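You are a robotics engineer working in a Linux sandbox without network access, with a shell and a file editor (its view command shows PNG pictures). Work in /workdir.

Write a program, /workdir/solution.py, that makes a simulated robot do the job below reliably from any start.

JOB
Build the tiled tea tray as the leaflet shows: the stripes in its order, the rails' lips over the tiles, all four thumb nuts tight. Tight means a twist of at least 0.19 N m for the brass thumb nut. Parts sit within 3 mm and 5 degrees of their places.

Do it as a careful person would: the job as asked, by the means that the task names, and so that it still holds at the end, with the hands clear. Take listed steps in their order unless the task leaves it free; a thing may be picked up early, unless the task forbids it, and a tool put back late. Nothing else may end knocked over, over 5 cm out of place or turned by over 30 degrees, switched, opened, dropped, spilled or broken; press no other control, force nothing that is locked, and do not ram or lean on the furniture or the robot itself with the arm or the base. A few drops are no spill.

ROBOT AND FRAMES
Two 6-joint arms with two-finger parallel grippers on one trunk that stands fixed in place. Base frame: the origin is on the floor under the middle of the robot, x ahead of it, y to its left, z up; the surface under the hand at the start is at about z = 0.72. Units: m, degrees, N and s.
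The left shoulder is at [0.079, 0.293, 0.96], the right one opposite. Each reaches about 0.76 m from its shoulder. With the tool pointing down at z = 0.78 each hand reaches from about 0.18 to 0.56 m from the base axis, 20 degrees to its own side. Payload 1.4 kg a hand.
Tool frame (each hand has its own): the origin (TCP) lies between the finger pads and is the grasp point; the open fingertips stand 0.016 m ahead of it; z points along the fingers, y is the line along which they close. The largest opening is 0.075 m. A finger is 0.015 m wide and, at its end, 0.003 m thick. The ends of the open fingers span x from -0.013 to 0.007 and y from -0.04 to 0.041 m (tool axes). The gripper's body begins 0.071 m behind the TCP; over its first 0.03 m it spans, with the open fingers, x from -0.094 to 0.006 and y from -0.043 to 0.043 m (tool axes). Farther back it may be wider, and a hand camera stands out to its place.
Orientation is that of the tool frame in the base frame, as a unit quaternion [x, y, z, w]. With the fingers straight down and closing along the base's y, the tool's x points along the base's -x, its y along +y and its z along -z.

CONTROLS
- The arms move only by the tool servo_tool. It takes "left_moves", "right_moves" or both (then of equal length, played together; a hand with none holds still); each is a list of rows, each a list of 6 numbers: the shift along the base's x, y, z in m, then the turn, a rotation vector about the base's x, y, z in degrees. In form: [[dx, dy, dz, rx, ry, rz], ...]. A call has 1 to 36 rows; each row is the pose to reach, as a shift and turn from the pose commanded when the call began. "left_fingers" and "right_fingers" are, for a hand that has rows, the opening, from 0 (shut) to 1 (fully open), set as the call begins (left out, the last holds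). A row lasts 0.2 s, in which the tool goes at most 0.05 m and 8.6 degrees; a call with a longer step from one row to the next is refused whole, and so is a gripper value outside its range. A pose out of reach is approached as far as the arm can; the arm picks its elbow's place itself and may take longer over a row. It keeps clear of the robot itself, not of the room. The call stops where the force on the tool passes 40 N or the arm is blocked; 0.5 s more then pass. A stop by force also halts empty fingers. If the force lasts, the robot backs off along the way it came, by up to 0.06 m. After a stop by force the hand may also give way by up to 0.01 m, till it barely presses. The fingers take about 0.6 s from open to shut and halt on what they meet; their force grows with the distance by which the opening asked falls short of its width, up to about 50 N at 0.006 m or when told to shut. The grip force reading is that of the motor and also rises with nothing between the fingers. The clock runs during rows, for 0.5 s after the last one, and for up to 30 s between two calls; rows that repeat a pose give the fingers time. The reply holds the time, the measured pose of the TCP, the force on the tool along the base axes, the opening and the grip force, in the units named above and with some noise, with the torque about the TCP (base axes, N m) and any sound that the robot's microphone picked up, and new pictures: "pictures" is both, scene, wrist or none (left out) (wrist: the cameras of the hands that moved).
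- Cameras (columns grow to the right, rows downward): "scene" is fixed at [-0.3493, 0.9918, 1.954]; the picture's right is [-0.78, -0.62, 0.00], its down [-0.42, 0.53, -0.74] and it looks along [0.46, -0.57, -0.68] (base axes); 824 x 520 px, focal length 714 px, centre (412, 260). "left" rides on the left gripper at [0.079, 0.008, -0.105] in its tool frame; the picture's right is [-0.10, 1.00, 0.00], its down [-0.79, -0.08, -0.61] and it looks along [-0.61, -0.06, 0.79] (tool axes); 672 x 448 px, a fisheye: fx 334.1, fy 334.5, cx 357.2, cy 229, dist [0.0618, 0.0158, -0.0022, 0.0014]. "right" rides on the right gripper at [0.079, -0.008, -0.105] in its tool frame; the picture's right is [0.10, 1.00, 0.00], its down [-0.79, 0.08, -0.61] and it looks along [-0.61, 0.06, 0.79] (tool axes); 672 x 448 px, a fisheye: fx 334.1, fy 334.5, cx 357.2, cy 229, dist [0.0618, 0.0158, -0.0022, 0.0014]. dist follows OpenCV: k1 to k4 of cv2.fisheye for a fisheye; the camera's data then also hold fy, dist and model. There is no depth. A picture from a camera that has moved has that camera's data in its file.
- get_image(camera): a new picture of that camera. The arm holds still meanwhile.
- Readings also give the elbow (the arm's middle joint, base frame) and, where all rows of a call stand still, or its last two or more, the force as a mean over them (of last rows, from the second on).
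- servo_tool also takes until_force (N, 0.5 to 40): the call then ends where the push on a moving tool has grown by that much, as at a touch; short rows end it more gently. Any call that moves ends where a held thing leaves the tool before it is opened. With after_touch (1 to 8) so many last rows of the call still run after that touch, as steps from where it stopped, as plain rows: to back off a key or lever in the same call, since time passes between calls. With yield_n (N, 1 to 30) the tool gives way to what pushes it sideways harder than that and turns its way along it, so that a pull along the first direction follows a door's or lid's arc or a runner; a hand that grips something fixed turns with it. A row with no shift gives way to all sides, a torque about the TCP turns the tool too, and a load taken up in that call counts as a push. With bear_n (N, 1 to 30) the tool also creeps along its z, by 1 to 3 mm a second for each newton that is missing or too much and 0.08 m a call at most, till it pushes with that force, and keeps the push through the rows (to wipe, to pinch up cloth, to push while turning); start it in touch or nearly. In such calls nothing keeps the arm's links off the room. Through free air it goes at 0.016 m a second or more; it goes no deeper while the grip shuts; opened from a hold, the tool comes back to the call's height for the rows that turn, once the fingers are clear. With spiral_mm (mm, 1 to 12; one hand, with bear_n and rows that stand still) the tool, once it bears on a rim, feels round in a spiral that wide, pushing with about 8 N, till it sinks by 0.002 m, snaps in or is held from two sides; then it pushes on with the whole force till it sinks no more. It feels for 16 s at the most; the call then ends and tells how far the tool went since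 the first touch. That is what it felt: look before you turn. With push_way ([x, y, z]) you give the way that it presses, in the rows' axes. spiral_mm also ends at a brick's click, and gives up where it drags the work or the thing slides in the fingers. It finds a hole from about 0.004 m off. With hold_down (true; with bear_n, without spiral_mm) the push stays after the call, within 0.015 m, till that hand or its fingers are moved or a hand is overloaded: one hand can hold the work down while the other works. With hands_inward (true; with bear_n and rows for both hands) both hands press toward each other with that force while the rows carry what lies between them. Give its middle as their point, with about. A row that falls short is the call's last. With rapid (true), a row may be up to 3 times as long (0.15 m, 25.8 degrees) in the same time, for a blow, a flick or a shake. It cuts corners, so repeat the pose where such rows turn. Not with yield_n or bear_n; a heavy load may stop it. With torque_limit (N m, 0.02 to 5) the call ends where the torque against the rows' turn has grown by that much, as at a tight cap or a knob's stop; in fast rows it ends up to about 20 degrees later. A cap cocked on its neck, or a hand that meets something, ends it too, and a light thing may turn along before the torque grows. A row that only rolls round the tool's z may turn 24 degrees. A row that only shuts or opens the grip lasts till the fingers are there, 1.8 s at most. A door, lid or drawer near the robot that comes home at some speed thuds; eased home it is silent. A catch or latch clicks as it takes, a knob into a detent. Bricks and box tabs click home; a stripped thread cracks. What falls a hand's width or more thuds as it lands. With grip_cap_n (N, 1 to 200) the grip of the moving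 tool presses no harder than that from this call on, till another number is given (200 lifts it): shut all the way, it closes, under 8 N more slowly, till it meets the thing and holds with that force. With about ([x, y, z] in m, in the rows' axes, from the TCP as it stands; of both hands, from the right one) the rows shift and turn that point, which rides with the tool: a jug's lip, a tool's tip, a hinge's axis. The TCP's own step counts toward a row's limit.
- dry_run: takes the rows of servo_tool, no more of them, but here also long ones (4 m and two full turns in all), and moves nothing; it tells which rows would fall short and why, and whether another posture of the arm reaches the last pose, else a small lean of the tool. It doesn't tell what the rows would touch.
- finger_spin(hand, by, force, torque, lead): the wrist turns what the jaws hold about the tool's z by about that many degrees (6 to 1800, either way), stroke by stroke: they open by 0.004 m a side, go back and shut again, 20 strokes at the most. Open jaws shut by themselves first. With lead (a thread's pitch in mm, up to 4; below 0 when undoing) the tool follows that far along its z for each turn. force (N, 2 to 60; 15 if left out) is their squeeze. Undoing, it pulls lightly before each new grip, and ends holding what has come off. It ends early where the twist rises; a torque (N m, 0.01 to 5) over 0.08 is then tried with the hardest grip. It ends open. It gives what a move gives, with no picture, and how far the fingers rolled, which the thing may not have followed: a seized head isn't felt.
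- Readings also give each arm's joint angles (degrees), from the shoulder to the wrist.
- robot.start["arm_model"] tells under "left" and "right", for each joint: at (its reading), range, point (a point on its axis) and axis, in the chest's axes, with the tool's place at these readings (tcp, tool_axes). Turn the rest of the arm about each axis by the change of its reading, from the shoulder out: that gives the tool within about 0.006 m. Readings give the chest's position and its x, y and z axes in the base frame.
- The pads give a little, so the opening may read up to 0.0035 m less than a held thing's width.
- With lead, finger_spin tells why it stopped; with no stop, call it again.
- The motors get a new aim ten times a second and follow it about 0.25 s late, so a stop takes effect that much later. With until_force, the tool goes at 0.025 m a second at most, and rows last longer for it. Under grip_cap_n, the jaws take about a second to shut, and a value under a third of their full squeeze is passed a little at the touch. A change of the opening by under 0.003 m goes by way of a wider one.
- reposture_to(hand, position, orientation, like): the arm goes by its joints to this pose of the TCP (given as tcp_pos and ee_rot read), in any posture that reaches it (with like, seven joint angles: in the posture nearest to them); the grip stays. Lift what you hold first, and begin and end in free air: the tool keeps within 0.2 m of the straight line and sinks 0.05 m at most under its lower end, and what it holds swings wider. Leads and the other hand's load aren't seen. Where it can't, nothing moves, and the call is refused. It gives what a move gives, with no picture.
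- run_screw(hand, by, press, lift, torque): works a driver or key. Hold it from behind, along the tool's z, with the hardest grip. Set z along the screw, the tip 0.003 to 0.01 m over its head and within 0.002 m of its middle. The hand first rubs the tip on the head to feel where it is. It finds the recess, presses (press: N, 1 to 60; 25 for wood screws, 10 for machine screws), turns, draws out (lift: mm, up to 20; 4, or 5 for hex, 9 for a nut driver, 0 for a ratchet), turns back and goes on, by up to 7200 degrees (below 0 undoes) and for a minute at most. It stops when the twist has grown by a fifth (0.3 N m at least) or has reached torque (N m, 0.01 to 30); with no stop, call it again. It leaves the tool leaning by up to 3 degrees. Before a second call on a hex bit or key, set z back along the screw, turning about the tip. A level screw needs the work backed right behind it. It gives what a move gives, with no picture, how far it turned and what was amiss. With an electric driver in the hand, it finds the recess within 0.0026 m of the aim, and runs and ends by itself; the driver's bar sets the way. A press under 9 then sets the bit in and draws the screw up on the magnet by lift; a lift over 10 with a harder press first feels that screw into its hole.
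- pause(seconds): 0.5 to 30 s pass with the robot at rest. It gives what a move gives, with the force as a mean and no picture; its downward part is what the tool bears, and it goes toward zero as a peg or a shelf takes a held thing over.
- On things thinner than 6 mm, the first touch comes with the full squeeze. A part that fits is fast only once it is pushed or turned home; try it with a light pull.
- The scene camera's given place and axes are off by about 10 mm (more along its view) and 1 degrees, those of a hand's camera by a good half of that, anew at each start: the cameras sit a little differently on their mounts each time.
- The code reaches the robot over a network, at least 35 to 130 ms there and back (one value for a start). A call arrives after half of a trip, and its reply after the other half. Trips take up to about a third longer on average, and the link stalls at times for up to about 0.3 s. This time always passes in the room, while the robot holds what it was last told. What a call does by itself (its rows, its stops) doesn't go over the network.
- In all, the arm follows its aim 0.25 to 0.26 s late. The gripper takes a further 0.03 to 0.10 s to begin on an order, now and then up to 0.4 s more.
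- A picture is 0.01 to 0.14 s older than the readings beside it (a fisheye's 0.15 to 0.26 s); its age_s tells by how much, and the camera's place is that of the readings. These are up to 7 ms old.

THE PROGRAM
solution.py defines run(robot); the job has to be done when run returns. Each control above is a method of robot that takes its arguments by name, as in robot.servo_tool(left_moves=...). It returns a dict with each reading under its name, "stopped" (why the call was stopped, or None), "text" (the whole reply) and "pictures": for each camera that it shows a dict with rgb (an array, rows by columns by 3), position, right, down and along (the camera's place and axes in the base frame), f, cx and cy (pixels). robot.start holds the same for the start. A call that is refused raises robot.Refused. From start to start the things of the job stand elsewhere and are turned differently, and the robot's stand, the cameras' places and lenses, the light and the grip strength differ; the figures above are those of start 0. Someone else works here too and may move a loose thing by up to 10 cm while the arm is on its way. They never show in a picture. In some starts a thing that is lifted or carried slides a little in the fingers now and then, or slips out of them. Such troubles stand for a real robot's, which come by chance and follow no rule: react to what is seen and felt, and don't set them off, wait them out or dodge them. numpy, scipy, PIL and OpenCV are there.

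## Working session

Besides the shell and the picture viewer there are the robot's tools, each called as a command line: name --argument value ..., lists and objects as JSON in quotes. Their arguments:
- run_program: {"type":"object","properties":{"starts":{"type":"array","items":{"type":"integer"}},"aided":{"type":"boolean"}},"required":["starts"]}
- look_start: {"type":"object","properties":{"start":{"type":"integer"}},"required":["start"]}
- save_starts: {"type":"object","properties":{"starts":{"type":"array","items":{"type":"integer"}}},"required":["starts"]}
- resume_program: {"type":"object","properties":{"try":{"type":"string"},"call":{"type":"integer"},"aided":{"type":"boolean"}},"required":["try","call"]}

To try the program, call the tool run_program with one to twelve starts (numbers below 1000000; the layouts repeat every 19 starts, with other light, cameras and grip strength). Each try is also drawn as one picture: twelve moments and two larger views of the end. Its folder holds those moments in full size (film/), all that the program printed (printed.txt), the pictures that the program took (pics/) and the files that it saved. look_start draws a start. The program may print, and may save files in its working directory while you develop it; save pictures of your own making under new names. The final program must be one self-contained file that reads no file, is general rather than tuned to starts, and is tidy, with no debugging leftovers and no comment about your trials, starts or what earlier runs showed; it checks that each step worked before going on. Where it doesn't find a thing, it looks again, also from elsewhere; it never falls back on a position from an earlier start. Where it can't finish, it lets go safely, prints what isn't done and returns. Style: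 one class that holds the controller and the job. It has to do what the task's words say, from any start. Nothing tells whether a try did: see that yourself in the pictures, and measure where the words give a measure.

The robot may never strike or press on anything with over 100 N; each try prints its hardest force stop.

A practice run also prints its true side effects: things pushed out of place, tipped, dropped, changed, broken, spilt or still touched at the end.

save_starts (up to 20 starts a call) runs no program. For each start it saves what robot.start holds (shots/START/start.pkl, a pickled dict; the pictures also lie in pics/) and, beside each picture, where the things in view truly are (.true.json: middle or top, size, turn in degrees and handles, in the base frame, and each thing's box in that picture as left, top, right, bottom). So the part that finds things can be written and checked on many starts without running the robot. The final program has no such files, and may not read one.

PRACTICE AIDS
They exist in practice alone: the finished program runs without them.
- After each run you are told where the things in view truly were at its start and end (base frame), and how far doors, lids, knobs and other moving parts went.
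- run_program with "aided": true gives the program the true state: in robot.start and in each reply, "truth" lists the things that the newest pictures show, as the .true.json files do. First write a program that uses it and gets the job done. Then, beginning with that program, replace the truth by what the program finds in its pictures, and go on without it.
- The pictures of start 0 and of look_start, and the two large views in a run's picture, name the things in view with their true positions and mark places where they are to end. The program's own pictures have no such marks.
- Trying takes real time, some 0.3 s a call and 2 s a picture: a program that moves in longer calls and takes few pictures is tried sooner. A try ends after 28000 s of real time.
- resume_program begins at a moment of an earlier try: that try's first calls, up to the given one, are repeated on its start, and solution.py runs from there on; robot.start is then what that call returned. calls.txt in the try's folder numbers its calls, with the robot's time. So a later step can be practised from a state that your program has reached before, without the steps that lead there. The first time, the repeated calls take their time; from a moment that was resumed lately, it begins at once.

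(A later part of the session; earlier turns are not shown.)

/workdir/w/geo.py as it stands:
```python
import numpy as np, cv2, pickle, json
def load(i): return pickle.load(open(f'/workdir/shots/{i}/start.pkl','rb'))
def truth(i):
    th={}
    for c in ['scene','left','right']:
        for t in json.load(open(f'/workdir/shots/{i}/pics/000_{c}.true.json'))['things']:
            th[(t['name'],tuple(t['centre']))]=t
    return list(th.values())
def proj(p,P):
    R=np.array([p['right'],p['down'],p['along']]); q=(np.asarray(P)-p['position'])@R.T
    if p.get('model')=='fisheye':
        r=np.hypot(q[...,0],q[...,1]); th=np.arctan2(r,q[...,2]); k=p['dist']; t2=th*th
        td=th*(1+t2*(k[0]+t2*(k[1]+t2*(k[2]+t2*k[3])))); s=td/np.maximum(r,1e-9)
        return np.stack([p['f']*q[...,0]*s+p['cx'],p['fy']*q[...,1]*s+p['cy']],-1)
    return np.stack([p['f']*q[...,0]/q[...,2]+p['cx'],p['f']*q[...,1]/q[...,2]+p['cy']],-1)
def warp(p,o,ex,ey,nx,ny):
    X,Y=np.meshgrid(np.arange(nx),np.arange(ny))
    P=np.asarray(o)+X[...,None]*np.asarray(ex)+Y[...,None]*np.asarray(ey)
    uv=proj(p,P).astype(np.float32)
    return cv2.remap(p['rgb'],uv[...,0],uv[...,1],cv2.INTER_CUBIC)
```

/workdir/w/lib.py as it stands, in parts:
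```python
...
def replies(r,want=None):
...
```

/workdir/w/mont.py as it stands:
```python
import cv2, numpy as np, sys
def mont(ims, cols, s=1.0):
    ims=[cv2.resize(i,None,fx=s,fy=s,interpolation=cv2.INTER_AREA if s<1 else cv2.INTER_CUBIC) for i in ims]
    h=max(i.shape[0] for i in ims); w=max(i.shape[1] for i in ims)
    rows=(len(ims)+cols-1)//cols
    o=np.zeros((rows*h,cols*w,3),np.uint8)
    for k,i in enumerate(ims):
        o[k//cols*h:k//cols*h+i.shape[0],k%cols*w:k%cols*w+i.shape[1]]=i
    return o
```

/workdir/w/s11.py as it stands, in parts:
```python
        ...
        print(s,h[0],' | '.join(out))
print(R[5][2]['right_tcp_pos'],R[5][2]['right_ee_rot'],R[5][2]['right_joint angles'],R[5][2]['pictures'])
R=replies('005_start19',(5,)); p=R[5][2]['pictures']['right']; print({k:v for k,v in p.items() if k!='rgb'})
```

```bash
cd /workdir && cat src/e_search.py src/z_dev.py w/v.py w/lib.py w/x4.py
```

```text
# ---------------------------------------------------------------- finding things on the table

PLAN_STEP, CLUTTER_HEIGHT = 0.002, 0.085


def plan_view(views, origin, half, z=TABLE + 0.014, step=PLAN_STEP):
    """The log colours of a level square round the origin's pose, blended from the views."""
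    grid = apply(flat_pose(*origin[:2, 3], z, yaw_of(origin)), ground_grid(-np.array(half), half, 0.0, step))
    total, weights = np.zeros(grid.shape, np.float32), np.zeros(grid.shape[:2], np.float32)
    for view in views:
        pixels, sight = project(view, grid), view.pose[:3, 3] - grid
        weight = sample(view.clear, pixels, True) * (sight[..., 2] / (sight * sight).sum(-1)) ** 4
        total += weight[..., None] * log_colour(balanced(view, sample(view.image, pixels)))
        weights += weight
    return Record(colour=total / np.maximum(weights, 1e-9)[..., None], seen=weights > 0, grid=grid)


def turned(plan, image, angle):
    """The image turned so that the direction at that angle runs along its rows; also a function
    from a place in it to the point on the table."""
    rows, columns = image.shape[:2]
    c, s = np.cos(angle), np.sin(angle)
    size = np.array([abs(c) * rows + abs(s) * columns, abs(s) * rows + abs(c) * columns]).astype(int)
    matrix = np.array([[s, c], [c, -s]])
    matrix = np.c_[matrix, np.array([columns, rows]) / 2 - matrix @ size / 2]
    image = cv2.warpAffine(image, matrix, tuple(size.tolist()), flags=cv2.INTER_LINEAR | cv2.WARP_INVERSE_MAP)
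    corner = plan.grid[0, 0]
    axes = np.array([plan.grid[0, 1] - corner, plan.grid[1, 0] - corner])
    return image, lambda row, column: corner + np.stack([column, row, np.ones_like(row)], -1) @ matrix.T @ axes


def peaks_of(score, floor, count):
    rows, columns = np.nonzero((score > floor) & (score >= cv2.dilate(score, np.ones((7, 7)))))
    order = np.argsort(-score[rows, columns])[:count]
    return rows[order], columns[order]


def find_board(views, origin, half):
    """The board's rough pose, its front toward the robot, or None."""
    step = 0.006
    plan = plan_view(views, origin, half, TABLE + FRAME_TOP, step)
    walnut = np.minimum(1.5 * walnut_in(plan.colour), 1) * plan.seen
    wood = likeness(plan.colour, (0, 0, 0), (0.6, 0.06, 0.12)) * plan.seen
    best, pose = 0.4, None
    for angle in np.arange(0, np.pi, 4 * DEG):
        image, place = turned(plan, np.dstack([walnut, 0.3 * wood - walnut]).astype(np.float32), angle)
        inner, outer = cv2.blur(image, (55, 31)), cv2.blur(image[..., 1], (63, 39))
        score = inner[..., 0] + (outer * 63 * 39 - inner[..., 1] * 55 * 31) / (63 * 39 - 55 * 31)
        if score.max() > best:
            best, middle = score.max(), place(*np.unravel_index(score.argmax(), score.shape))
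            pose = flat_pose(*middle[:2], TABLE, angle + yaw_of(origin))
    if pose is not None and pose[:2, 1] @ pose[:2, 3] < 0:
        pose = pose @ about(2, np.pi)
    return pose


def block(kind, pose, boxes):
    return Record(kind=kind, pose=pose, boxes=np.array(boxes))


def find_mats(plan):
    """The green mats, as things with a pose and a box."""
    green = (likeness(plan.colour, COLOURS['mat'], (0.6, 0.07, 0.12)) > 0.3).astype(np.uint8) * plan.seen
    green = cv2.morphologyEx(green, cv2.MORPH_OPEN, np.ones((2, 2)))
    count, labels = cv2.connectedComponents(cv2.dilate(green, np.ones((19, 19))))
    mats = []
    for label in range(1, count):
        points = plan.grid[(labels == label) & (green > 0)][:, :2]
        if len(points) * PLAN_STEP ** 2 > 0.01:
            middle, size, angle = cv2.minAreaRect(points.astype(np.float32))
            mats.append(block('mat', flat_pose(*middle, TABLE, angle * DEG),
                              [box(size[0] / 2 - MM, size[1] / 2 - MM, 0, MAT_HEIGHT)]))
    return mats


def find_clutter(plan, board, things):
    """Whatever else stands beside or behind the kit, as rows of boxes."""
    bare = likeness(cv2.blur(plan.colour, (3, 3)), (-0.1, 0, -0.03), (0.9, 0.05, 0.055)) > 0.25
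    local = apply(inverse(board.pose), plan.grid)
    other = ~bare & plan.seen & (local[..., 1] > -0.07)
    other &= (ground_height(plan.grid.reshape(-1, 3), things, 0.006) == TABLE).reshape(other.shape)
    other = (cv2.blur(other.astype(np.float32), (7, 7)) > 0.5).astype(np.uint8)
    other = cv2.morphologyEx(other, cv2.MORPH_OPEN, np.ones((19, 19)), borderValue=0)
    count, labels = cv2.connectedComponents(other)
    clutter = []
    for label in range(1, count):
        u, v = local[labels == label][:, :2].T
        bands = np.floor((v - v.min()) / 0.01)
        if len(u) * PLAN_STEP ** 2 > 0.004:
            clutter.append(block('clutter', board.pose, [
                [(u[bands == k].min(), v[bands == k].min(), 0), (u[bands == k].max(), v[bands == k].max(), CLUTTER_HEIGHT)]
                for k in np.unique(bands)]))
    return clutter


def find_strips(plan, shapes):
    """Guesses at where strips of each (length, width) lie, as rows of score, x, y, yaw and colour.
    A strip needs a step of colour along both sides and at both ends."""
    scale = np.float32([1, 4, 2.5])
    image = plan.colour * scale
    heading = np.arctan2(*(plan.grid[1, 0] - plan.grid[0, 0])[1::-1])
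    guesses = {shape: [np.zeros((0, 7))] for shape in shapes}
    for angle in np.arange(0, np.pi, 3 * DEG) if shapes else ():
        colour, place = turned(plan, image, angle)
        streaks, bands = cv2.blur(colour, (31, 1))[:, ::2], cv2.blur(colour, (2, 5))[:, ::2]
        sides = ((np.roll(streaks, 1, 0) - np.roll(streaks, -1, 0)) ** 2) @ np.ones(3, np.float32)
        ends = ((np.roll(bands, 1, 1) - np.roll(bands, -1, 1)) ** 2) @ np.ones(3, np.float32)
        sides, ends = (np.log(0.05 + g / (g + 0.008)) for g in (sides, cv2.dilate(ends, np.ones((1, 2)))))
        for length, width in shapes:
            end, piece = round(length / 4 / PLAN_STEP), round((length / 2 - 0.035) / 2 / PLAN_STEP)
            low, high = int(width / 2 / PLAN_STEP), round(width / PLAN_STEP) - int(width / 2 / PLAN_STEP)
            loose = (sides + cv2.dilate(sides, np.ones((3, 1)))) / 2
            pair = np.roll(loose, low, 0) + np.roll(loose, -high, 0)
            score = pair + sum(np.roll(term, way * shift, 1)
                               for term, shift in ((pair, piece), (ends, end)) for way in (-1, 1))
            rows, columns = peaks_of(score, -6.5, 60)
            spots = np.clip(columns[:, None] + np.linspace(-piece, piece, 5).astype(int), 0, score.shape[1] - 1)
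            inside = np.median(streaks[rows[:, None], spots], 1) / scale
            guesses[length, width].append(np.c_[score[rows, columns], place(rows, 2 * columns)[:, :2],
                                                np.full(len(rows), heading + angle), inside])
    return {shape: np.vstack(rows) for shape, rows in guesses.items()}


def find_discs(plan):
    """Places, best first, where a brass patch of a nut's size lies."""
    brass = likeness(plan.colour, COLOURS['brass'], (0.9, 0.3, 0.45)) * np.clip(-plan.colour[..., 2] / 0.4, 0, 1)
    brass = (brass * plan.seen).astype(np.float32)
    score = cv2.GaussianBlur(brass, (0, 0), 3) - cv2.GaussianBlur(brass, (0, 0), 9)
    return plan.grid[peaks_of(score, 0.12, 30)][:, :2]


def ground_height(points, things, margin=0.0):
    """The height of what lies under each point; the things count as wider by the margin."""
    heights = np.full(len(points), TABLE)
    if not len(points):
        return heights
    middle = points[:, :2].mean(0)
    radius = norm(points[:, :2] - middle).max() + 2 * margin
    for thing in things:
        if norm(thing.pose[:2, 3] - middle) > radius + norm(np.abs(thing.boxes).max((0, 1))):
            continue
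        local = apply(inverse(thing.pose), points)
        for low, high in thing.boxes:
            over = ((local[:, :2] > low[:2] - margin) & (local[:, :2] < high[:2] + margin)).all(1)
            if over.any():
                local[:, 2] = high[2]
                heights = np.where(over, np.maximum(heights, apply(thing.pose, local)[:, 2]), heights)
    return heights


def resting_pose(part, x, y, yaw, things, margin=0.0):
    """How the part lies there: on the two places that carry it, on both sides of its middle."""
    pose = flat_pose(x, y, TABLE, yaw)
    if part.kind == 'nut':
        return flat_pose(x, y, ground_height(pose[None, :3, 3], things, margin)[0], yaw)
    along = np.linspace(-0.49, 0.49, 40) * part.size[0]
    spots = np.vstack([np.c_[along, np.full(40, side * part.size[1]), 0 * along] for side in (-0.3, 0.3)])
    heights = ground_height(apply(pose, spots), things, margin).reshape(2, 40).max(0)
    slopes = (heights[20:] - heights[:20, None]) / (along[20:] - along[:20, None])
    middles = heights[20:] - slopes * along[20:]
    pair = np.unravel_index(middles.argmax(), middles.shape)
    return flat_pose(x, y, middles[pair], yaw) @ about(1, -np.arctan(slopes[pair]))


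def settle_part(part, things):
    """Takes the scatter out of a part's height and tilt, if it lies level on the things."""
    rest = resting_pose(part, *part.pose[:2, 3], yaw_of(part.pose), things, -0.002)
    step = difference(rest, part.pose)
    if rest[2, 2] > 0.9999 and abs(step[2]) < 0.003 and norm(step[3:]) < max(3 * DEG, 0.003 / part.size[0]):
        part.pose = rest


def part_freedom(part):
    """How a part may differ from its pose; one that lies level stays so."""
    play, tilted = part.play, part.pose[2, 2] < 1 - 1e-9
    turn = 0 if part.kind == 'nut' else 0.06 * play / part.size[0]
    return freedom_of(play, play, 0.5 * tilted, 0.6 * tilted, 0.3 * tilted, turn, axes=part.pose)


def top_colours(views, part, others):
    """Log colours of the part's top, one row for each spot and view."""
    spots = ground_grid(-0.4 * part.size, 0.41 * part.size, part.size[2], 0.006)[:, :3].reshape(-1, 3)
    spots, rows = apply(part.pose, spots), [np.zeros((0, 3))]
    for view in views:
        pixels = project(view, spots)
        shown = (sample(view.clear, pixels, True) > 0) & ~hidden(spots, view.pose[:3, 3], [part, *others])
        rows.append(log_colour(balanced(view, sample(view.image, pixels)))[shown])
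    return np.vstack(rows)


def colour_name(colours, names):
    """The name that fits the colours best.  Glare only adds blue, so the yellower spots count."""
    if not len(colours):
        return None
    typical = np.r_[np.median(colours[:, :2], 0), np.percentile(colours[:, 2], 25)]
    return max(names, key=lambda name: likeness(typical, COLOURS[name], (0.6, 0.09, 0.14)))


def clearness(views, part, others):
    """From 0 to 1: how clearly the part shows in the views where it is thought to lie."""
    groups = support(views, part, others)
    if 0 not in groups or groups[0][1] < 8:
        return 0.0
    if part.kind == 'nut':
        return groups[0][0]
    ends = [share for group, (share, count) in groups.items() if group > 0 and count >= 3]
    return float(np.sqrt(groups[0][0] * np.mean(ends))) if ends else 0.0


def shift_to_edges(views, part, others, freedom, reach, pivot=None):
    edges = [edge for edge in (measure(view, part, others, reach) for view in views) if edge]
    if edges:
        pivot = part.pose[:3, 3] if pivot is None else pivot
        part.pose = nudged(part.pose, search_step(edges, pivot, freedom, reach), pivot)


def fit_loose(views, part, under, others, spread=4.0, reach=9):
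    """Fits a part that lies about where its pose says, on those things.  Returns how clearly it shows."""
    def rest(margin):
        return resting_pose(part, *part.pose[:2, 3], yaw_of(part.pose), under, margin)

    def fit(pose, spread, tilt=0.0):
        part.pose, turn = pose, 0 if part.kind == 'nut' else 0.07 * spread / part.size[0]
        for share in (1.0, 0.3)[:1 + (tilt > 0)]:
            shift_to_edges(views, part, others, share * freedom_of(
                spread, spread * 0.7, 0.4 + tilt / 3, tilt, tilt, turn, axes=pose), reach)
        freedom = freedom_of(2, 2, 0.5 + tilt / 4, 1.5 + tilt / 3, 0.4 + tilt / 3, turn > 0, axes=part.pose)
        polish(views, [part], [(part, freedom, part.pose[:3, 3].copy())], others, (1.5, 1.1))
        return clearness(views, part, others) - 0.06 * (tilt > 0), part.pose

    tries = [fit(part.pose, spread)]
    rests = [rest(margin) for margin in (0.005, -0.005)]
    if not np.allclose(*rests, atol=0.003) or abs(rests[0][2, 3] - part.pose[2, 3]) > 0.001:
        tries += [fit(pose, spread / 2) for pose in rests]
    if part.kind == 'nut' and np.ptp([rest(margin)[2, 3] for margin in (-0.012, 0.014)]) > 0.002:
        tries += [fit(pose, spread / 2, 12.0) for pose in rests]
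    merit, part.pose = max(tries, key=lambda attempt: attempt[0])
    return merit


def best_views(views, point, count=4):
    """The views that show the point best."""
    def merit(view):
        around = point + np.array([(0.04, 0, 0), (-0.04, 0, 0), (0, 0.04, 0), (0, -0.04, 0), (0, 0, 0)])
        sight = view.pose[:3, 3] - point
        return sample(view.clear, project(view, around), True).mean() ** 2 * sight[2] / (sight @ sight)

    return [view for view in sorted(views, key=merit, reverse=True)[:count] if merit(view) > 0]


def overlap(part, other):
    """The share of the part's middle line that lies within the other part."""
    line = np.linspace(-0.45, 0.45, 15)[:, None] * (part.size[0], 0, 0) + (0, 0, part.size[2] / 2)
    local = apply(inverse(other.pose) @ part.pose, line) - (0, 0, other.size[2] / 2)
    return (np.abs(local) < other.size / 2 + (0, 0.002, 0.001)).all(1).mean()


def guess_places(plan, wanted, known):
    """For each wanted (kind, colour), the likeliest places apart from the known parts: (name, x, y, yaw)."""
    sizes = {name: tuple(make_part(*name).size[:2]) for name in sorted(set(wanted), key=KIT.index)}
    strips = find_strips(plan, {size for name, size in sizes.items() if name[0] != 'nut'})
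    guesses = []
    for name, size in sizes.items():
        if name[0] == 'nut':
            places = np.array([(x, y, 0) for x, y in find_discs(plan)]).reshape(-1, 3)
        else:
            spread = (0.6, 0.25, 0.5) if name[0] == 'bar' else (0.6, 0.08, 0.17)
            like = likeness(strips[size][:, 4:], COLOURS[name[1] or 'walnut'], spread)
            order = np.argsort(-strips[size][:, 0] - np.log(like + 1e-9))
            places = strips[size][order[like[order] > 0.1], 1:4]
        loose = [part for part in known if part.kind != 'board' and not part.fitted]
        places = places[ground_height(places * (1, 1, 0), loose) == TABLE]
        for rank in range(5 + 2 * wanted.count(name)):
            if len(places):
                guesses.append((rank, name, *places[0]))
                step = places - places[0]
                places = places[(norm(step[:, :2]) > 0.015) | (np.abs(wrap(step[:, 2], np.pi)) > 12 * DEG)]
    return [guess[1:] for guess in sorted(guesses, key=lambda guess: guess[0])]


def fit_guess(views, name, x, y, yaw, known, mats):
    """The part of that shape that lies about there, with the colour that it shows, or None."""
    part, tries = make_part(*name), []
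    views = best_views(views, np.array([x, y, TABLE + 0.01]))
    for half_turn in (0, np.pi) if part.kind == 'rail' else (0,):
        part.pose = resting_pose(part, x, y, yaw + half_turn, mats + known)
        part.pose = part.pose @ rigid((0, -0.0025 * (part.kind == 'rail'), 0))
        tries.append((fit_loose(views, part, mats + known, known), part.pose))
    merit, part.pose = max(tries, key=lambda attempt: attempt[0])
    if merit < 0.4:
        return None
    own = {'tile': [colour for colour in WIDTHS if WIDTHS[colour] == part.size[1]], 'nut': ['brass']}
    own = own.get(part.kind, ['walnut'])
    colour = colour_name(top_colours(views, part, known), own + ['mat', 'walnut', 'beige'])
    if colour not in own:
        return None
    part = make_part(part.kind, colour if part.kind == 'tile' else None, part.pose)
    part.merit = merit
    return part


def find_parts(views, plan, wanted, known, mats):
    """Finds as many as it can of the wanted (kind, colour) pairs, apart from the known parts."""
    found = []
    for name, x, y, yaw in guess_places(plan, wanted, known):
        sure = [part for part in found if part.merit > 0.6]
        guess = make_part(*name)
        guess.pose = resting_pose(guess, x, y, yaw, mats + known)
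        if (sum((part.kind, part.colour) == name for part in sure) < wanted.count(name) + (name[0] == 'bar')
                and all(overlap(guess, part) < 0.3 or part.size[0] < guess.size[0] for part in sure)):
            found += filter(None, [fit_guess(views, name, x, y, yaw, known, mats)])
    chosen, wanted = [], list(wanted)
    for part in sorted(found, key=lambda part: -part.merit - 0.5 * (part.kind == 'rail')):
        if (part.kind, part.colour) in wanted and all(overlap(part, other) < 0.3 for other in chosen + known):
            wanted.remove((part.kind, part.colour))
            chosen.append(part)
    return chosen


def align_views(views, board, parts):
    """Fits the views and the parts to one another.  Returns each view's information matrix."""
    for view in views:
        edges = [edge for edge in (measure(view, part, [], 7) for part in (board, *parts)) if edge]
        if edges:
            pivot = np.vstack([edge.points for edge in edges]).mean(0)
            view.pose = nudged(view.pose, -search_step(edges, pivot, freedom_of(2, 2, 2, 0.3, 0.3, 0.3), 7), pivot)
    freedom = freedom_of(3, 3, 3, 0.6, 0.6, 0.6)
    free = [(view, freedom, view.pose[:3, 3].copy()) for view in views]
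    free += [(part, freedom_of(4, 4, 0.4, 0.5, 0.3, 1.5, axes=part.pose), part.pose[:3, 3].copy()) for part in parts]
    information, scale = polish(views, [board, *parts], free, widths=(3, 2, 1.3)), np.linalg.inv(freedom)
    return [scale.T @ information[k:k + 6, k:k + 6] @ scale for k in range(0, 6 * len(views), 6)]


# ---- development harness
import pickle as _pk, time as _tm, os as _os, traceback as _tb
np.set_printoptions(suppress=True, precision=1, linewidth=200)
_S = Record(calls=0, t=0.0, log=None, live=False, truth=None, wall=_tm.time())
RESUME = None
MAIN = None


def _fmt(a):
    if isinstance(a, (float, np.floating)): return '%.2f' % a
    if isinstance(a, np.ndarray) and a.dtype.kind == 'f': return '[' + ' '.join('%.1f' % v for v in a.ravel()) + ']'
    return str(a)


def dbg(*a):
    line = '%4d %6.1f ' % (_S.calls, _S.t) + ' '.join(_fmt(x) for x in a)
    if _S.live: _S.log.write(line + '\n'); _S.log.flush()
    elif _S.log: print(line)


def mmdeg(step): return np.asarray(step) / np.repeat([MM, DEG], 3)
def name_of(p): return p.kind + '-' + p.colour if getattr(p, 'colour', None) else p.kind
def where(p): return np.r_[p[:3, 3] * 1000, yaw_of(p) / DEG]


def dbg_servo(self, arm, reply):
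    dbg('   .', arm.side[0], where(arm.read @ DOWN), 'lag', mmdeg(difference(arm.read, arm.command)), 'F', arm.force, 'gap %.1f' % (arm.gap * 1000),
        reply['stopped'] or '', 'OOR' if 'out of reach' in reply['text'] else '', 'PIC' if reply.get('pictures') else '',
        [l for l in reply['text'].split('\n') if 'sound' in l.lower() or 'hear' in l.lower()] or '')


def dbg_plan(part, plan):
    g = plan.grip @ DOWN
    dbg('PLAN', name_of(part), where(part.pose), plan.arm.side, 'cost', plan.cost, 'off', plan.grip[0, 3] / MM, 'rot', cv2.Rodrigues(g[:3, :3])[0].ravel() / DEG,
        'spot', None if plan.spot is None else where(plan.spot))


def dbg_look(self, arm, view, old, focus, near):
    tool = self.tool(arm); raw = true_tool(arm.foot, arm.errors, arm.read)
    sup = support([view], self.board, [t for t in near if t is not self.board])
    msg = ['look', mmdeg(difference(tool, old)), 'fix', mmdeg(difference(tool, raw))[:3], 'board', ' '.join('%d:%.2f/%d' % (g, a, n) for g, (a, n) in sup.items())]
    if focus: msg += ['focus', focus.merit, where(focus.pose), 'tilt', np.arccos(min(focus.pose[2, 2], 1)) / DEG]
    if arm.held:
        g = inverse(arm.grip)
        msg += ['held', arm.held.merit, g[:3, 3] / MM, cv2.Rodrigues((g @ about(2, np.pi * (g[0, 0] > 0)) @ DOWN)[:3, :3])[0].ravel() / DEG]
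    dbg(*msg)
    if _S.live:
        with open('looks.pkl', 'ab') as f:
            _pk.dump((_S.calls, arm.side, view.pose, arm.wood, tool, arm.gap, [(t.kind, t.colour, t.pose) for t in self.things()]), f)


def dbg_fit(m): dbg('fit rms', len(m), np.sqrt((mmdeg(m) ** 2).mean(0)) * 10, '(x0.1)')


def dbg_save(self, name, *extra):
    if _S.live:
        _os.makedirs('st', exist_ok=True)
        state = {k: v for k, v in vars(self).items() if k != 'robot'}
        _pk.dump((_S.calls, state, extra), open('st/%04d_%s.pkl' % (_S.calls, name), 'wb'))


class _Spy:
    def __init__(self, robot):
        self.r, self.start, self.Refused = robot, robot.start, robot.Refused
        self.f = open('replies.pkl', 'wb')
        self.keep('start', {}, robot.start)

    def keep(self, name, k, r):
        slim = dict(r)
        slim['pictures'] = {c: dict(p, rgb=cv2.imencode('.png', np.asarray(p['rgb']), [cv2.IMWRITE_PNG_COMPRESSION, 1])[1]) for c, p in (r.get('pictures') or {}).items()}
        _pk.dump((_S.calls, name, k, slim), self.f); self.f.flush()
        _S.t = r.get('t', _S.t)
        if r.get('truth'): _S.truth = r['truth']

    def __getattr__(self, name):
        def call(**k):
            r = getattr(self.r, name)(**k)
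            _S.calls += 1
            self.keep(name, k, r)
            return r
        return call


def run(robot):
    _S.live, _S.log, _S.wall = True, open('log.txt', 'w'), _tm.time()
    cv2.setNumThreads(1)
    if RESUME:
        _S.calls, state, _ = _pk.load(open(RESUME, 'rb'))
        b = TrayBuilder.__new__(TrayBuilder)
        vars(b).update(state)
        b.robot = _Spy(robot)
    else:
        b = TrayBuilder(_Spy(robot))
    try:
        (MAIN or TrayBuilder.build)(b)
    except Exception:
        dbg(_tb.format_exc()); print(_tb.format_exc()[-600:])
    dbg_save(b, 'end')
    print('calls', _S.calls, 't', _S.t, 'wall', round(_tm.time() - _S.wall), 'cpu', round(_tm.process_time()))
"python w/v.py run call[:x0,y0,w,h] ... [-s scale] [-n]  -> w/a.png"
from lib import *
def looks(run):
    out={}; f=open(rundir(run)+'/looks.pkl','rb')
    while True:
        try: r=pickle.load(f); out[r[0]]=r
        except EOFError: return out
def look_view(run,n,R=None,L=None):
    R=R or replies(run,[n]); L=L or looks(run)
    _,side,pose,wood,tool,gap,things=L[n]
    view=make_view(R[n][2]['pictures'][side],pose,wood); mask_hand(view,tool,gap)
    return view,[make_part(k,c,p) for k,c,p in things],tool
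if __name__=='__main__':
    a=sys.argv[1:]; scale=1.4; plain='-n' in a; cols=2
    if plain: a.remove('-n')
    if '-s' in a: i=a.index('-s'); scale=float(a[i+1]); del a[i:i+2]
    if '-c' in a: i=a.index('-c'); cols=int(a[i+1]); del a[i:i+2]
    ims=[]; run=None
    for c in a:
        if 'start' in c: run=c; continue
        n=int(c.split(':')[0]); R=replies(run,[n]); L=looks(run) if os.path.exists(rundir(run)+'/looks.pkl') else {}
        if n in L:
            view,parts,tool=look_view(run,n,R,L); im=draw(view,[] if plain else parts,scale,mask=False,gain=120)
        else: im=cv2.resize(list(R[n][2]['pictures'].values())[0]['rgb'][...,::-1],None,fx=scale,fy=scale,interpolation=cv2.INTER_CUBIC)
        if ':' in c:
            x,y,w,h=[int(int(v)*scale) for v in c.split(':')[1].split(',')]; im=im[y:y+h,x:x+w]
        im=np.ascontiguousarray(im); cv2.putText(im,str(n),(5,20),0,.7,(255,0,255),2); ims.append(im)
    cv2.imwrite('w/a.png',mont(ims,min(cols,len(ims))))
import sys,glob,pickle,json,time,os
sys.path.insert(0,'/workdir/w')
_src=''.join(open(_f).read() for _f in sorted(glob.glob('/workdir/src/[a-z]_*.py'))); open('/tmp/all%d.py'%os.getuid(),'w').write(_src)
exec(compile(_src,'/tmp/all%d.py'%os.getuid(),'exec'))
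from mont import mont
from geo import load, truth
np.set_printoptions(suppress=True,precision=2,linewidth=190)
def show_rgb(view,gain=150):
    return (255*np.clip(balanced(view,view.image)[...,::-1]*np.array([.72,1,1.18])*gain/255,0,1)**.75).astype(np.uint8)
def draw(view,parts,scale=1,others=(),gain=150,mask=True):
    im=show_rgb(view,gain)
    if mask:
        cs,_=cv2.findContours(view.clear,cv2.RETR_LIST,cv2.CHAIN_APPROX_NONE); cv2.drawContours(im,cs,-1,(255,120,0),1)
    im=cv2.resize(im,None,fx=scale,fy=scale,interpolation=cv2.INTER_CUBIC)
    for p in parts:
        e=measure(view,p,[q for q in (*parts,*others) if q is not p],3)
        if e is None: continue
        w,_=agreement(e,1.3)
        for u,k in zip(project(view,e.points),w):
            cv2.circle(im,tuple(np.round(((u+.5)*scale-.5)*16).astype(int).tolist()),int(14+5*scale),(0,255,0) if k>.35 else (0,0,255),-1,cv2.LINE_AA,4)
    return im
def plan_rgb(plan,gain=150):
    c=plan.colour; g=c[...,0]; b=(c[...,2]+g)  # log channels
    M=np.array([[0, 1, 0], [1, -1.7, 0.7], [0, -1, 1]])
    rgb=np.exp(c@np.linalg.inv(M).T)*plan.seen[...,None]
    return np.ascontiguousarray((255*np.clip(rgb[...,::-1]*np.array([.72,1,1.18])*gain/255,0,1)**.75).astype(np.uint8).transpose(1,0,2)[::-1])
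def tpose(t):
    "true pose of a truth entry as a part"
    n=t['name']; c=t['centre']; a=t['yaw']*DEG; z=t['foot_top_z'][0]
    if 'board' in n: return make_part('board',pose=flat_pose(c[0],c[1],z,a))
    if 'tile' in n: return make_part('tile',n.split()[1],flat_pose(c[0],c[1],c[2]-.005,a+np.pi/2))
    if 'rail' in n: return make_part('rail',pose=flat_pose(c[0],c[1],z,a)@rigid((0,-.0025,0)))
    if 'bar' in n: return make_part('bar',pose=flat_pose(c[0],c[1],z,a+np.pi/2))
def rundir(r): return r if '/' in r else '/workdir/runs/'+r
def replies(r,want=None):
    "call number -> (name, args, reply); pictures decoded only for the wanted calls"
    out={}; f=open(rundir(r)+'/replies.pkl','rb')
    while True:
        try: n,name,k,rep=pickle.load(f)
        except (EOFError,pickle.UnpicklingError): break
        if want is not None and n not in want: rep['pictures']={}
        for p in rep['pictures'].values(): p['rgb']=cv2.imdecode(p['rgb'],1)
        out[n]=(name,k,rep)
    return out
def state(path):
    n,st,extra=pickle.load(open(path,'rb'))
    b=TrayBuilder.__new__(TrayBuilder); vars(b).update(st); _S.calls=n
    return b,extra
def states(r,name): return sorted(glob.glob(rundir(r)+'/st/*_%s.pkl'%name))
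S=_S
def MAIN(b):
    start = int(_os.getcwd().split('start')[-1])
    b.survey()
    if start % 19 in (2, 4, 7, 9, 13, 14):
        return b.carry_on(range(15))
    steps = b.steps()
    steps[13] = (b.thread, 'rail', flat_pose(0, -STUD_V, FRAME_TOP, np.pi))
    b.steps = lambda: steps
    global dbg_save
    save = dbg_save
    def dbg_save(self, *a):
        st = vars(self).pop('steps'); save(self, *a); self.steps = st
    for k in (13, 14, 15, 16, 17, 19):
        try: b.carry_on([k])
        except RuntimeError as e:
            dbg('GAVE UP', k, e)
            if k < 17: return
```

```bash
cd /workdir && grep -n "PIC\|look\|slid\|TROUBLE\|line_up" runs/009_start45/log.txt | awk '$2>=225 && $2<=250' | cut -c1-230; python w/v.py 009_start45 241 243 009_start54 35 42 -s 1.3 && echo done
```

```text
462: 225  539.2    . l [379.7 89.0 796.1 -88.9] lag [-0.7 0.5 0.7 0.2 0.1 -0.3] F [0.2 0.4 0.5] gap 27.4   PIC 
463: 225  539.2 look [0.1 0.3 -0.4 0.1 0.0 0.2] fix [1.1 1.5 1.4] board 0:0.90/40 1:0.56/3 4:0.72/8 held 0.62 [-80.1 2.6 23.9] [0.0 0.1 0.5]
464: 225  539.2 line_up [0.4 0.3 0.8 -0.1 -0.5 0.1]
465: 226  541.1    . l [379.2 89.3 791.9 -88.9] lag [-0.3 0.1 0.9 -0.2 -0.0 0.1] F [0.1 0.4 0.6] gap 27.4   PIC 
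466: 226  541.1 look [0.7 0.3 -0.1 -0.1 0.1 -0.1] fix [1.8 1.7 1.2] board 0:0.92/39 1:0.90/3 4:0.69/6 held 0.60 [-79.7 2.5 24.0] [0.0 -0.4 0.6]
468: 227  543.2    . l [379.1 89.0 786.6 -88.9] lag [0.3 0.5 -0.5 0.2 0.1 -0.1] F [0.5 -1.3 -0.6] gap 27.4   PIC 
469: 227  543.2 look [-0.2 -0.3 -0.1 0.1 0.0 0.0] fix [1.4 1.4 1.2] board 0:0.91/36 1:0.89/3 4:0.65/4 held 0.60 [-79.8 2.5 24.1] [0.0 -0.1 0.6]
471: 228  545.7    . l [379.4 88.8 772.1 -88.9] lag [0.3 -0.0 0.3 0.1 0.2 -0.1] F [-0.9 1.0 1.2] gap 27.4   PIC 
472: 228  545.7 look [-0.3 -0.3 -0.2 0.0 -0.1 -0.0] fix [0.9 1.0 1.0] board 0:0.89/30 1:0.86/2 held 0.66 [-80.1 2.5 24.2] [0.0 -0.2 0.6]
474: 229  548.1    . l [380.0 88.9 758.7 -88.9] lag [0.6 -0.5 1.1 0.1 -0.1 -0.1] F [-0.9 0.7 0.3] gap 27.4   PIC 
475: 229  548.1 look [-0.3 -0.5 -0.1 0.1 -0.1 0.0] fix [0.4 0.4 0.9] board 0:0.92/26 1:0.88/1 held 0.54 [-79.9 2.5 24.2] [0.0 -0.1 0.5]
479: 232  552.6    . l [382.1 87.8 795.2 -88.7] lag [1.6 -1.1 -0.7 0.0 0.2 0.0] F [-0.4 -0.4 -1.0] gap 38.5   PIC 
480: 232  552.6 look [-0.9 -0.1 -0.2 0.0 -0.2 -0.0] fix [-0.0 0.5 0.7] board 0:0.90/36 1:0.85/1 4:0.68/8 focus 0.77 [377.4 -0.3 733.0 -90.3] tilt 0.00
484: 234  562.3    . r [430.5 -228.5 780.2 -5.0] lag [1.8 0.8 0.9 -0.1 -0.1 -0.0] F [0.2 1.2 1.6] gap 38.6   PIC 
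485: 234  562.3 look [0.3 -1.0 -0.7 0.2 0.2 -0.0] fix [0.3 -1.0 -0.7] board 0:0.68/39 1:0.05/13 4:0.01/5 focus 0.79 [525.8 -245.8 728.0 -1.3] tilt 0.00
493: 241  575.0    . r [535.7 -87.9 806.3 85.9] lag [-1.7 -1.1 -1.7 -0.3 0.6 -0.2] F [-4.6 -2.6 -1.7] gap 27.3   PIC 
494: 241  575.0 look [-2.2 -1.4 -1.6 0.3 0.3 -0.1] fix [-2.2 -1.4 -1.6] board 0:0.53/1 1:0.27/20 4:0.51/5 held 0.57 [-102.5 2.6 25.7] [-0.0 -7.3 0.0]
495: 241  575.0 line_up [-1.6 3.7 3.9 0.9 -0.8 -0.4]
496: 242  576.5    . r [542.5 -84.3 805.5 86.4] lag [1.1 0.6 0.1 0.1 -0.2 -0.3] F [-5.7 -3.5 -0.5] gap 27.3   PIC 
497: 242  576.5 board slid [3.4 1.6 0.0 -0.0 -0.0 0.1]
498: 242  576.5 look [1.2 0.9 0.2 0.0 0.2 0.1] fix [-1.0 -0.5 -1.4] board 0:0.73/1 1:0.28/23 4:0.46/3 held 0.61 [-102.5 2.7 25.8] [-0.0 -7.2 -0.0]
499: 242  576.5 line_up [1.5 -1.9 2.6 -0.6 -0.5 0.0]
500: 243  578.0    . r [540.4 -84.9 801.5 86.5] lag [0.7 1.3 -2.2 0.2 -0.0 -0.1] F [-1.3 -0.6 -1.3] gap 27.3   PIC 
501: 243  578.0 look [-1.1 -0.8 -0.6 -0.0 -0.0 -0.1] fix [-2.2 -1.2 -2.0] board 0:0.83/1 1:0.29/20 4:0.50/4 held 0.63 [-102.5 2.7 25.8] [-0.0 -7.2 -0.0]
502: 243  578.0 line_up [0.0 1.8 -2.5 0.1 -0.2 0.2]
503: 244  579.4    . r [541.5 -85.7 805.6 86.6] lag [0.4 0.5 -0.9 -0.1 -0.1 0.1] F [-6.9 -3.8 0.4] gap 27.3   PIC 
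504: 244  579.4 board slid [3.0 2.0 0.0 -0.0 -0.0 0.2]
505: 244  579.4 look [1.3 0.7 0.9 0.1 -0.3 0.0] fix [-0.9 -0.6 -1.2] board 0:0.78/1 1:0.25/21 4:0.57/5 held 0.63 [-102.4 2.6 25.6] [-0.0 -7.2 -0.0]
506: 244  579.4 line_up [-1.8 1.5 2.1 -0.4 0.1 0.2]
507: 245  581.3    . r [544.2 -84.2 802.6 86.6] lag [0.0 0.0 0.0 0.0 0.0 0.0] F [4.3 2.1 0.6] gap 27.3 stopped in row 2 (right hand): the force on the tool passed its limit at 40 N (the readings are from after the stop); the comma
508: 245  581.3 TROUBLE 14 the right hand was stopped
510: 247  594.5    . r [423.5 -164.1 785.8 86.0] lag [-1.0 -0.5 4.1 -0.1 -0.3 -0.3] F [1.3 0.4 0.7] gap 27.3   PIC 
511: 247  594.5 look [-1.0 1.8 -0.5 -0.3 -0.5 0.7] fix [-1.0 1.8 -0.5] board 0:0.01/18 1:0.19/15 4:0.00/3 held 0.51 [-102.2 2.5 25.3] [0.0 -7.4 0.0]
514: 250  599.2    . r [425.0 -164.3 792.4 85.6] lag [-0.2 0.8 -1.1 0.0 0.1 0.0] F [2.2 1.2 -1.0] gap 39.3   PIC 
515: 250  599.2 board slid [-4.0 -2.3 -0.0 -0.0 -0.0 -0.4]
516: 250  599.2 look [2.3 -1.2 1.3 0.4 0.8 -0.6] fix [1.2 0.7 0.8] board 0:0.81/16 1:0.75/16 4:0.67/5 focus 0.53 [429.5 -73.7 740.0 89.3] tilt 0.00
done
```

View /workdir/w/a.png

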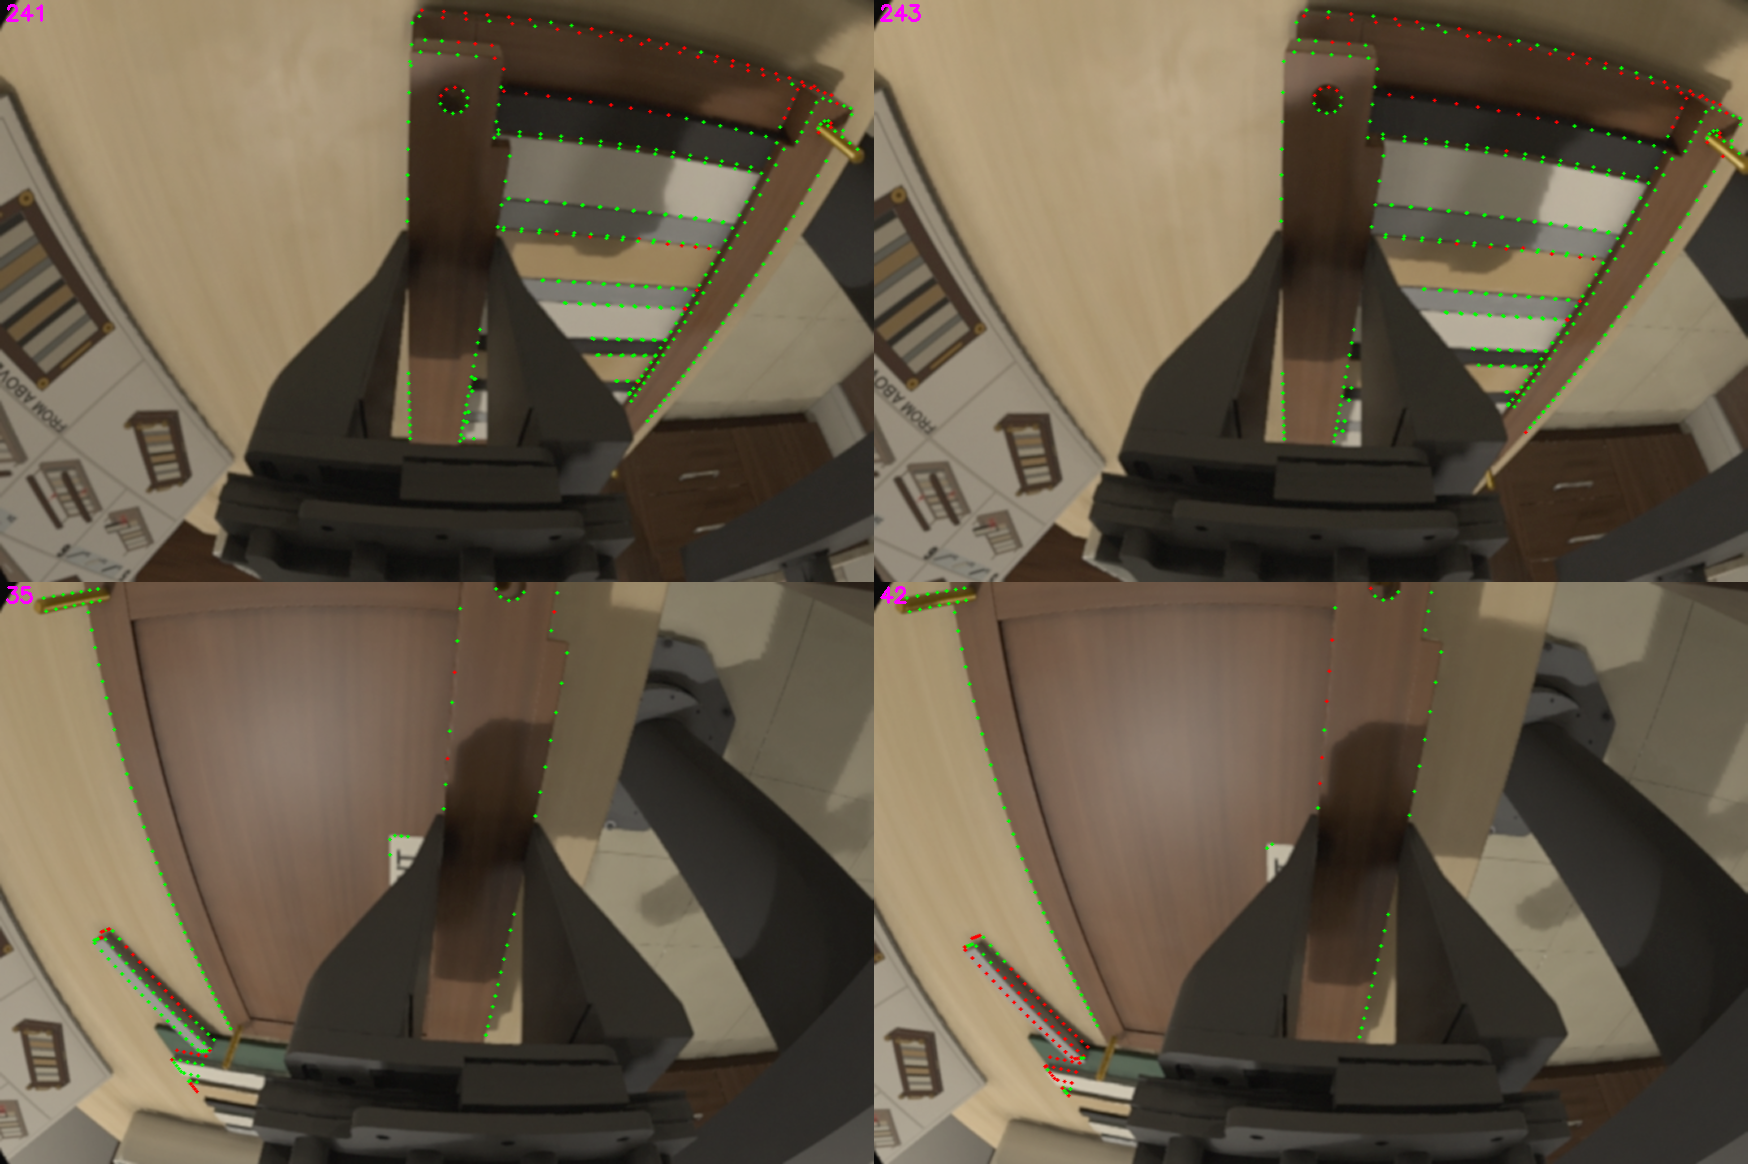

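```bash
cd /workdir && awk '$1>=140 && $1<=152' runs/009_start48/log.txt | cut -c1-420; ls runs/009_start48/st; cat > w/j1.py <<'E'
from lib import *
R=replies('009_start45',[])
for n in (241,242,243,244,245): print(n,R[n][2]['right_joint angles'],R[n][2]['right_force'],R[n][2]['right_moment'])
print(R[245][2]['text'])
E
python w/j1.py
```

```text
 140  345.8    . r [368.8 -577.4 739.1 -47.1] lag [-1.9 -0.0 -4.3 -0.2 -0.7 0.1] F [3.5 -1.9 -1.0] gap 36.7    
 141  346.8    . r [367.1 -577.5 738.8 -47.2] lag [-2.7 0.3 -5.2 -0.2 -0.5 -0.0] F [1.8 -3.1 -1.7] gap 36.7    
 142  348.3    . r [367.0 -577.3 738.6 -47.2] lag [-2.8 0.5 -5.4 -0.0 -0.4 -0.0] F [0.1 -1.0 0.1] gap 24.4    
 142  348.3 gripped nut gap 24.40 of 25.60
 143  349.3    . r [364.2 -576.4 747.3 -47.3] lag [-2.9 0.9 -6.3 -0.3 -0.4 -0.1] F [2.4 -1.7 -1.7] gap 24.4    
 144  353.6    . r [407.1 -199.5 796.8 1.4] lag [-1.5 1.9 -2.9 0.1 -0.6 0.2] F [-0.7 0.3 0.8] gap 24.4   PIC 
 144  353.6 look [1.6 2.3 0.7 -0.1 0.3 0.3] fix [1.6 2.3 0.7] board 1:0.69/10 2:0.91/8 3:0.91/8 held 0.45 [-1.5 1.1 18.5] [0.3 -0.2 -45.0]
 144  353.6 line_up [3.7 2.4 6.1 -0.2 0.4 0.4]
 145  354.9    . r [406.2 -204.5 789.2 0.8] lag [-1.7 1.4 -4.4 0.1 -0.6 -0.0] F [1.7 1.6 -0.5] gap 24.4   PIC 
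 145  354.9 look [-0.3 0.3 -0.3 -0.1 -0.0 0.0] fix [1.3 2.5 0.4] board 1:0.69/9 2:0.92/8 3:0.92/8 held 0.42 [-1.5 1.1 18.5] [0.3 -0.1 -45.0]
 145  354.9 line_up [-0.3 0.1 -1.8 -0.1 -0.1 -0.1]
 146  356.2    . r [406.1 -204.8 790.0 1.0] lag [-2.1 0.9 -5.4 0.2 -0.7 0.1] F [-1.3 0.2 -0.5] gap 24.4   PIC 
 146  356.2 board slid [-1.5 -2.6 -0.0 0.0 -0.0 -0.3]
 146  356.2 look [-0.8 -1.7 -0.1 -0.1 -0.0 -0.2] fix [0.5 0.8 0.3] board 1:0.68/9 2:0.91/8 3:0.92/8 held 0.45 [-1.3 1.1 18.5] [0.3 -0.1 -45.0]
 146  356.2 line_up [-0.5 -0.2 -1.0 -0.1 -0.1 0.1]
 147  358.4    . r [405.4 -203.5 782.2 1.0] lag [-0.8 0.7 -4.8 0.1 -0.7 0.1] F [-1.7 0.0 1.2] gap 24.4   PIC 
 147  358.4 look [0.1 -0.5 0.7 0.1 0.1 -0.2] fix [0.6 0.2 1.0] board 1:0.66/8 2:0.91/8 3:0.91/8 held 0.41 [-0.8 1.0 18.4] [0.1 0.4 -45.0]
 147  358.4 NUT set 2.00 [-0.6 0.6 -6.1 -0.4 -1.0 -0.1]
 148  360.4    . r [405.2 -202.7 781.7 1.0] lag [-1.2 0.6 -2.5 0.5 -0.8 -0.1] F [0.8 0.0 4.4] gap 24.4   PIC 
 148  360.4 look [0.1 -0.7 0.6 -0.1 -0.0 -0.1] fix [0.6 -0.5 1.6] board 1:0.66/8 2:0.91/8 3:0.91/8 held 0.43 [-0.9 0.9 18.4] [0.2 0.3 -45.0]
 148  360.4 NUT set 4.00 [-0.5 0.9 -6.0 -0.3 -0.7 -0.2]
 149  423.7 SPIN t: 423.7; left_tcp_pos: [0.272, 0.4905, 0.9487]; left_ee_rot: [-0.347, 0.931, 0.044, 0.108]; left_force: [-0.2, 0.5, 0.6]; left_mean force: [-0.02, 0.17, 0.02]; left_moment: [0.01, 0.01, -0.03]; left_finger_gap: 0.0; left_finger_force: 37.6; left_joint angles: [-41.7, 0.5, 0.0, 110.5, 55.7, 90.2, -0.8]; left_elbow: [0.0792, 0.316, 1.2225]; right_tcp_pos: [0.4082, -0.2114, 0.7641]; right_ee_rot: [0.82
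 150  424.7    . r [408.2 -211.4 764.1 -110.1] lag [0.0 0.0 0.0 0.0 0.0 0.0] F [-0.4 0.6 0.2] gap 74.9   PIC 
 150  424.7 look [-0.5 -2.2 -1.9 -0.3 0.2 0.6] fix [0.0 -2.8 -0.2] board  focus 0.68 [402.4 -204.0 766.3 47.3] tilt 0.84
 150  424.7 NUT 0.68 [-1.0 -1.1 7.3 -0.8 -0.0 -0.2]
 151  446.9 SPIN t: 446.9; left_tcp_pos: [0.272, 0.4905, 0.9487]; left_ee_rot: [-0.347, 0.931, 0.044, 0.108]; left_force: [0.1, 0.2, 0.0]; left_mean force: [-0.01, 0.07, -0.21]; left_moment: [0.01, -0.04, -0.03]; left_finger_gap: 0.0; left_finger_force: 38.1; left_joint angles: [-41.7, 0.5, 0.0, 110.5, 55.7, 90.2, -0.8]; left_elbow: [0.0792, 0.316, 1.2225]; right_tcp_pos: [0.3974, -0.2219, 0.758]; right_ee_rot: [0.82
 152  447.9    . r [397.4 -221.9 758.0 -110.9] lag [0.0 0.0 0.0 0.0 0.0 0.0] F [-1.4 -0.7 -1.4] gap 0.0   PIC 
 152  447.9 board slid [3.0 2.6 -0.0 0.0 -0.0 0.3]
 152  447.9 look [-0.9 2.1 0.7 0.0 0.0 -0.5] fix [-0.9 -0.8 0.6] board  focus 0.76 [403.5 -201.8 766.0 47.5] tilt 1.45
 152  447.9 NUT 0.76 [-1.5 -0.2 7.0 -1.4 0.2 -0.2]
0026_shots.pkl
0026_step13.pkl
0035_over_rail.pkl
0056_step14.pkl
0062_over_rail.pkl
0074_step15.pkl
0080_over_bar.pkl
0092_step16.pkl
0100_over_bar.pkl
0111_step17.pkl
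0118_over_nut.pkl
0124_on_nut.pkl
0135_step19.pkl
0144_over_nut.pkl
0148_on_nut.pkl
0159_end.pkl
241 [25.9, 71.0, 0.0, 31.5, 72.5, 83.0, -59.6] [-4.6, -2.6, -1.7] [-0.08, 0.06, -0.03]
242 [26.3, 72.7, 0.0, 28.6, 72.6, 84.0, -59.6] [-5.7, -3.5, -0.5] [-0.01, -0.03, -0.04]
243 [26.4, 73.9, 0.0, 27.1, 73.7, 84.0, -59.8] [-1.3, -0.6, -1.3] [0.02, 0.0, 0.05]
244 [26.4, 74.4, 0.0, 25.2, 75.0, 84.6, -59.8] [-6.9, -3.8, 0.4] [-0.03, -0.04, 0.01]
245 [26.4, 76.2, 0.0, 22.1, 76.0, 84.4, -59.7] [4.3, 2.1, 0.6] [0.11, -0.05, 0.0]
t: 581.3
left_tcp_pos: [0.2574, 0.4813, 0.9482]
left_ee_rot: [-0.366, 0.928, 0.032, 0.071]
left_force: [-0.4, -0.2, 0.0]
left_moment: [0.0, 0.01, -0.01]
left_finger_gap: 0.0385
left_finger_force: 0.1
left_joint angles: [-42.3, 0.9, 0.0, 110.0, 60.2, 90.5, 0.7]
left_elbow: [0.0771, 0.316, 1.2227]
right_tcp_pos: [0.5442, -0.0842, 0.8026]
right_ee_rot: [-0.683, 0.727, 0.032, 0.062]
right_force: [4.3, 2.1, 0.6]
right_moment: [0.11, -0.05, 0.0]
right_finger_gap: 0.0273
right_finger_force: 60.3
right_joint angles: [26.4, 76.2, 0.0, 22.1, 76.0, 84.4, -59.7]
right_elbow: [0.3063, -0.178, 1.0214]
right joints allow a turn about the tool's z of: [0.0, -50.0]
chest position: [-0.0001, 0.0002, 0.96]
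chest axes: [[1.0, 0.0, 0.0001], [0.0, 1.0, 0.0], [-0.0001, 0.0, 1.0]]
stops so far: 1, the hardest at 40 N
stopped in row 2 (right hand): the force on the tool passed its limit at 40 N (the readings are from after the stop); the commanded pose is now the measured one
```

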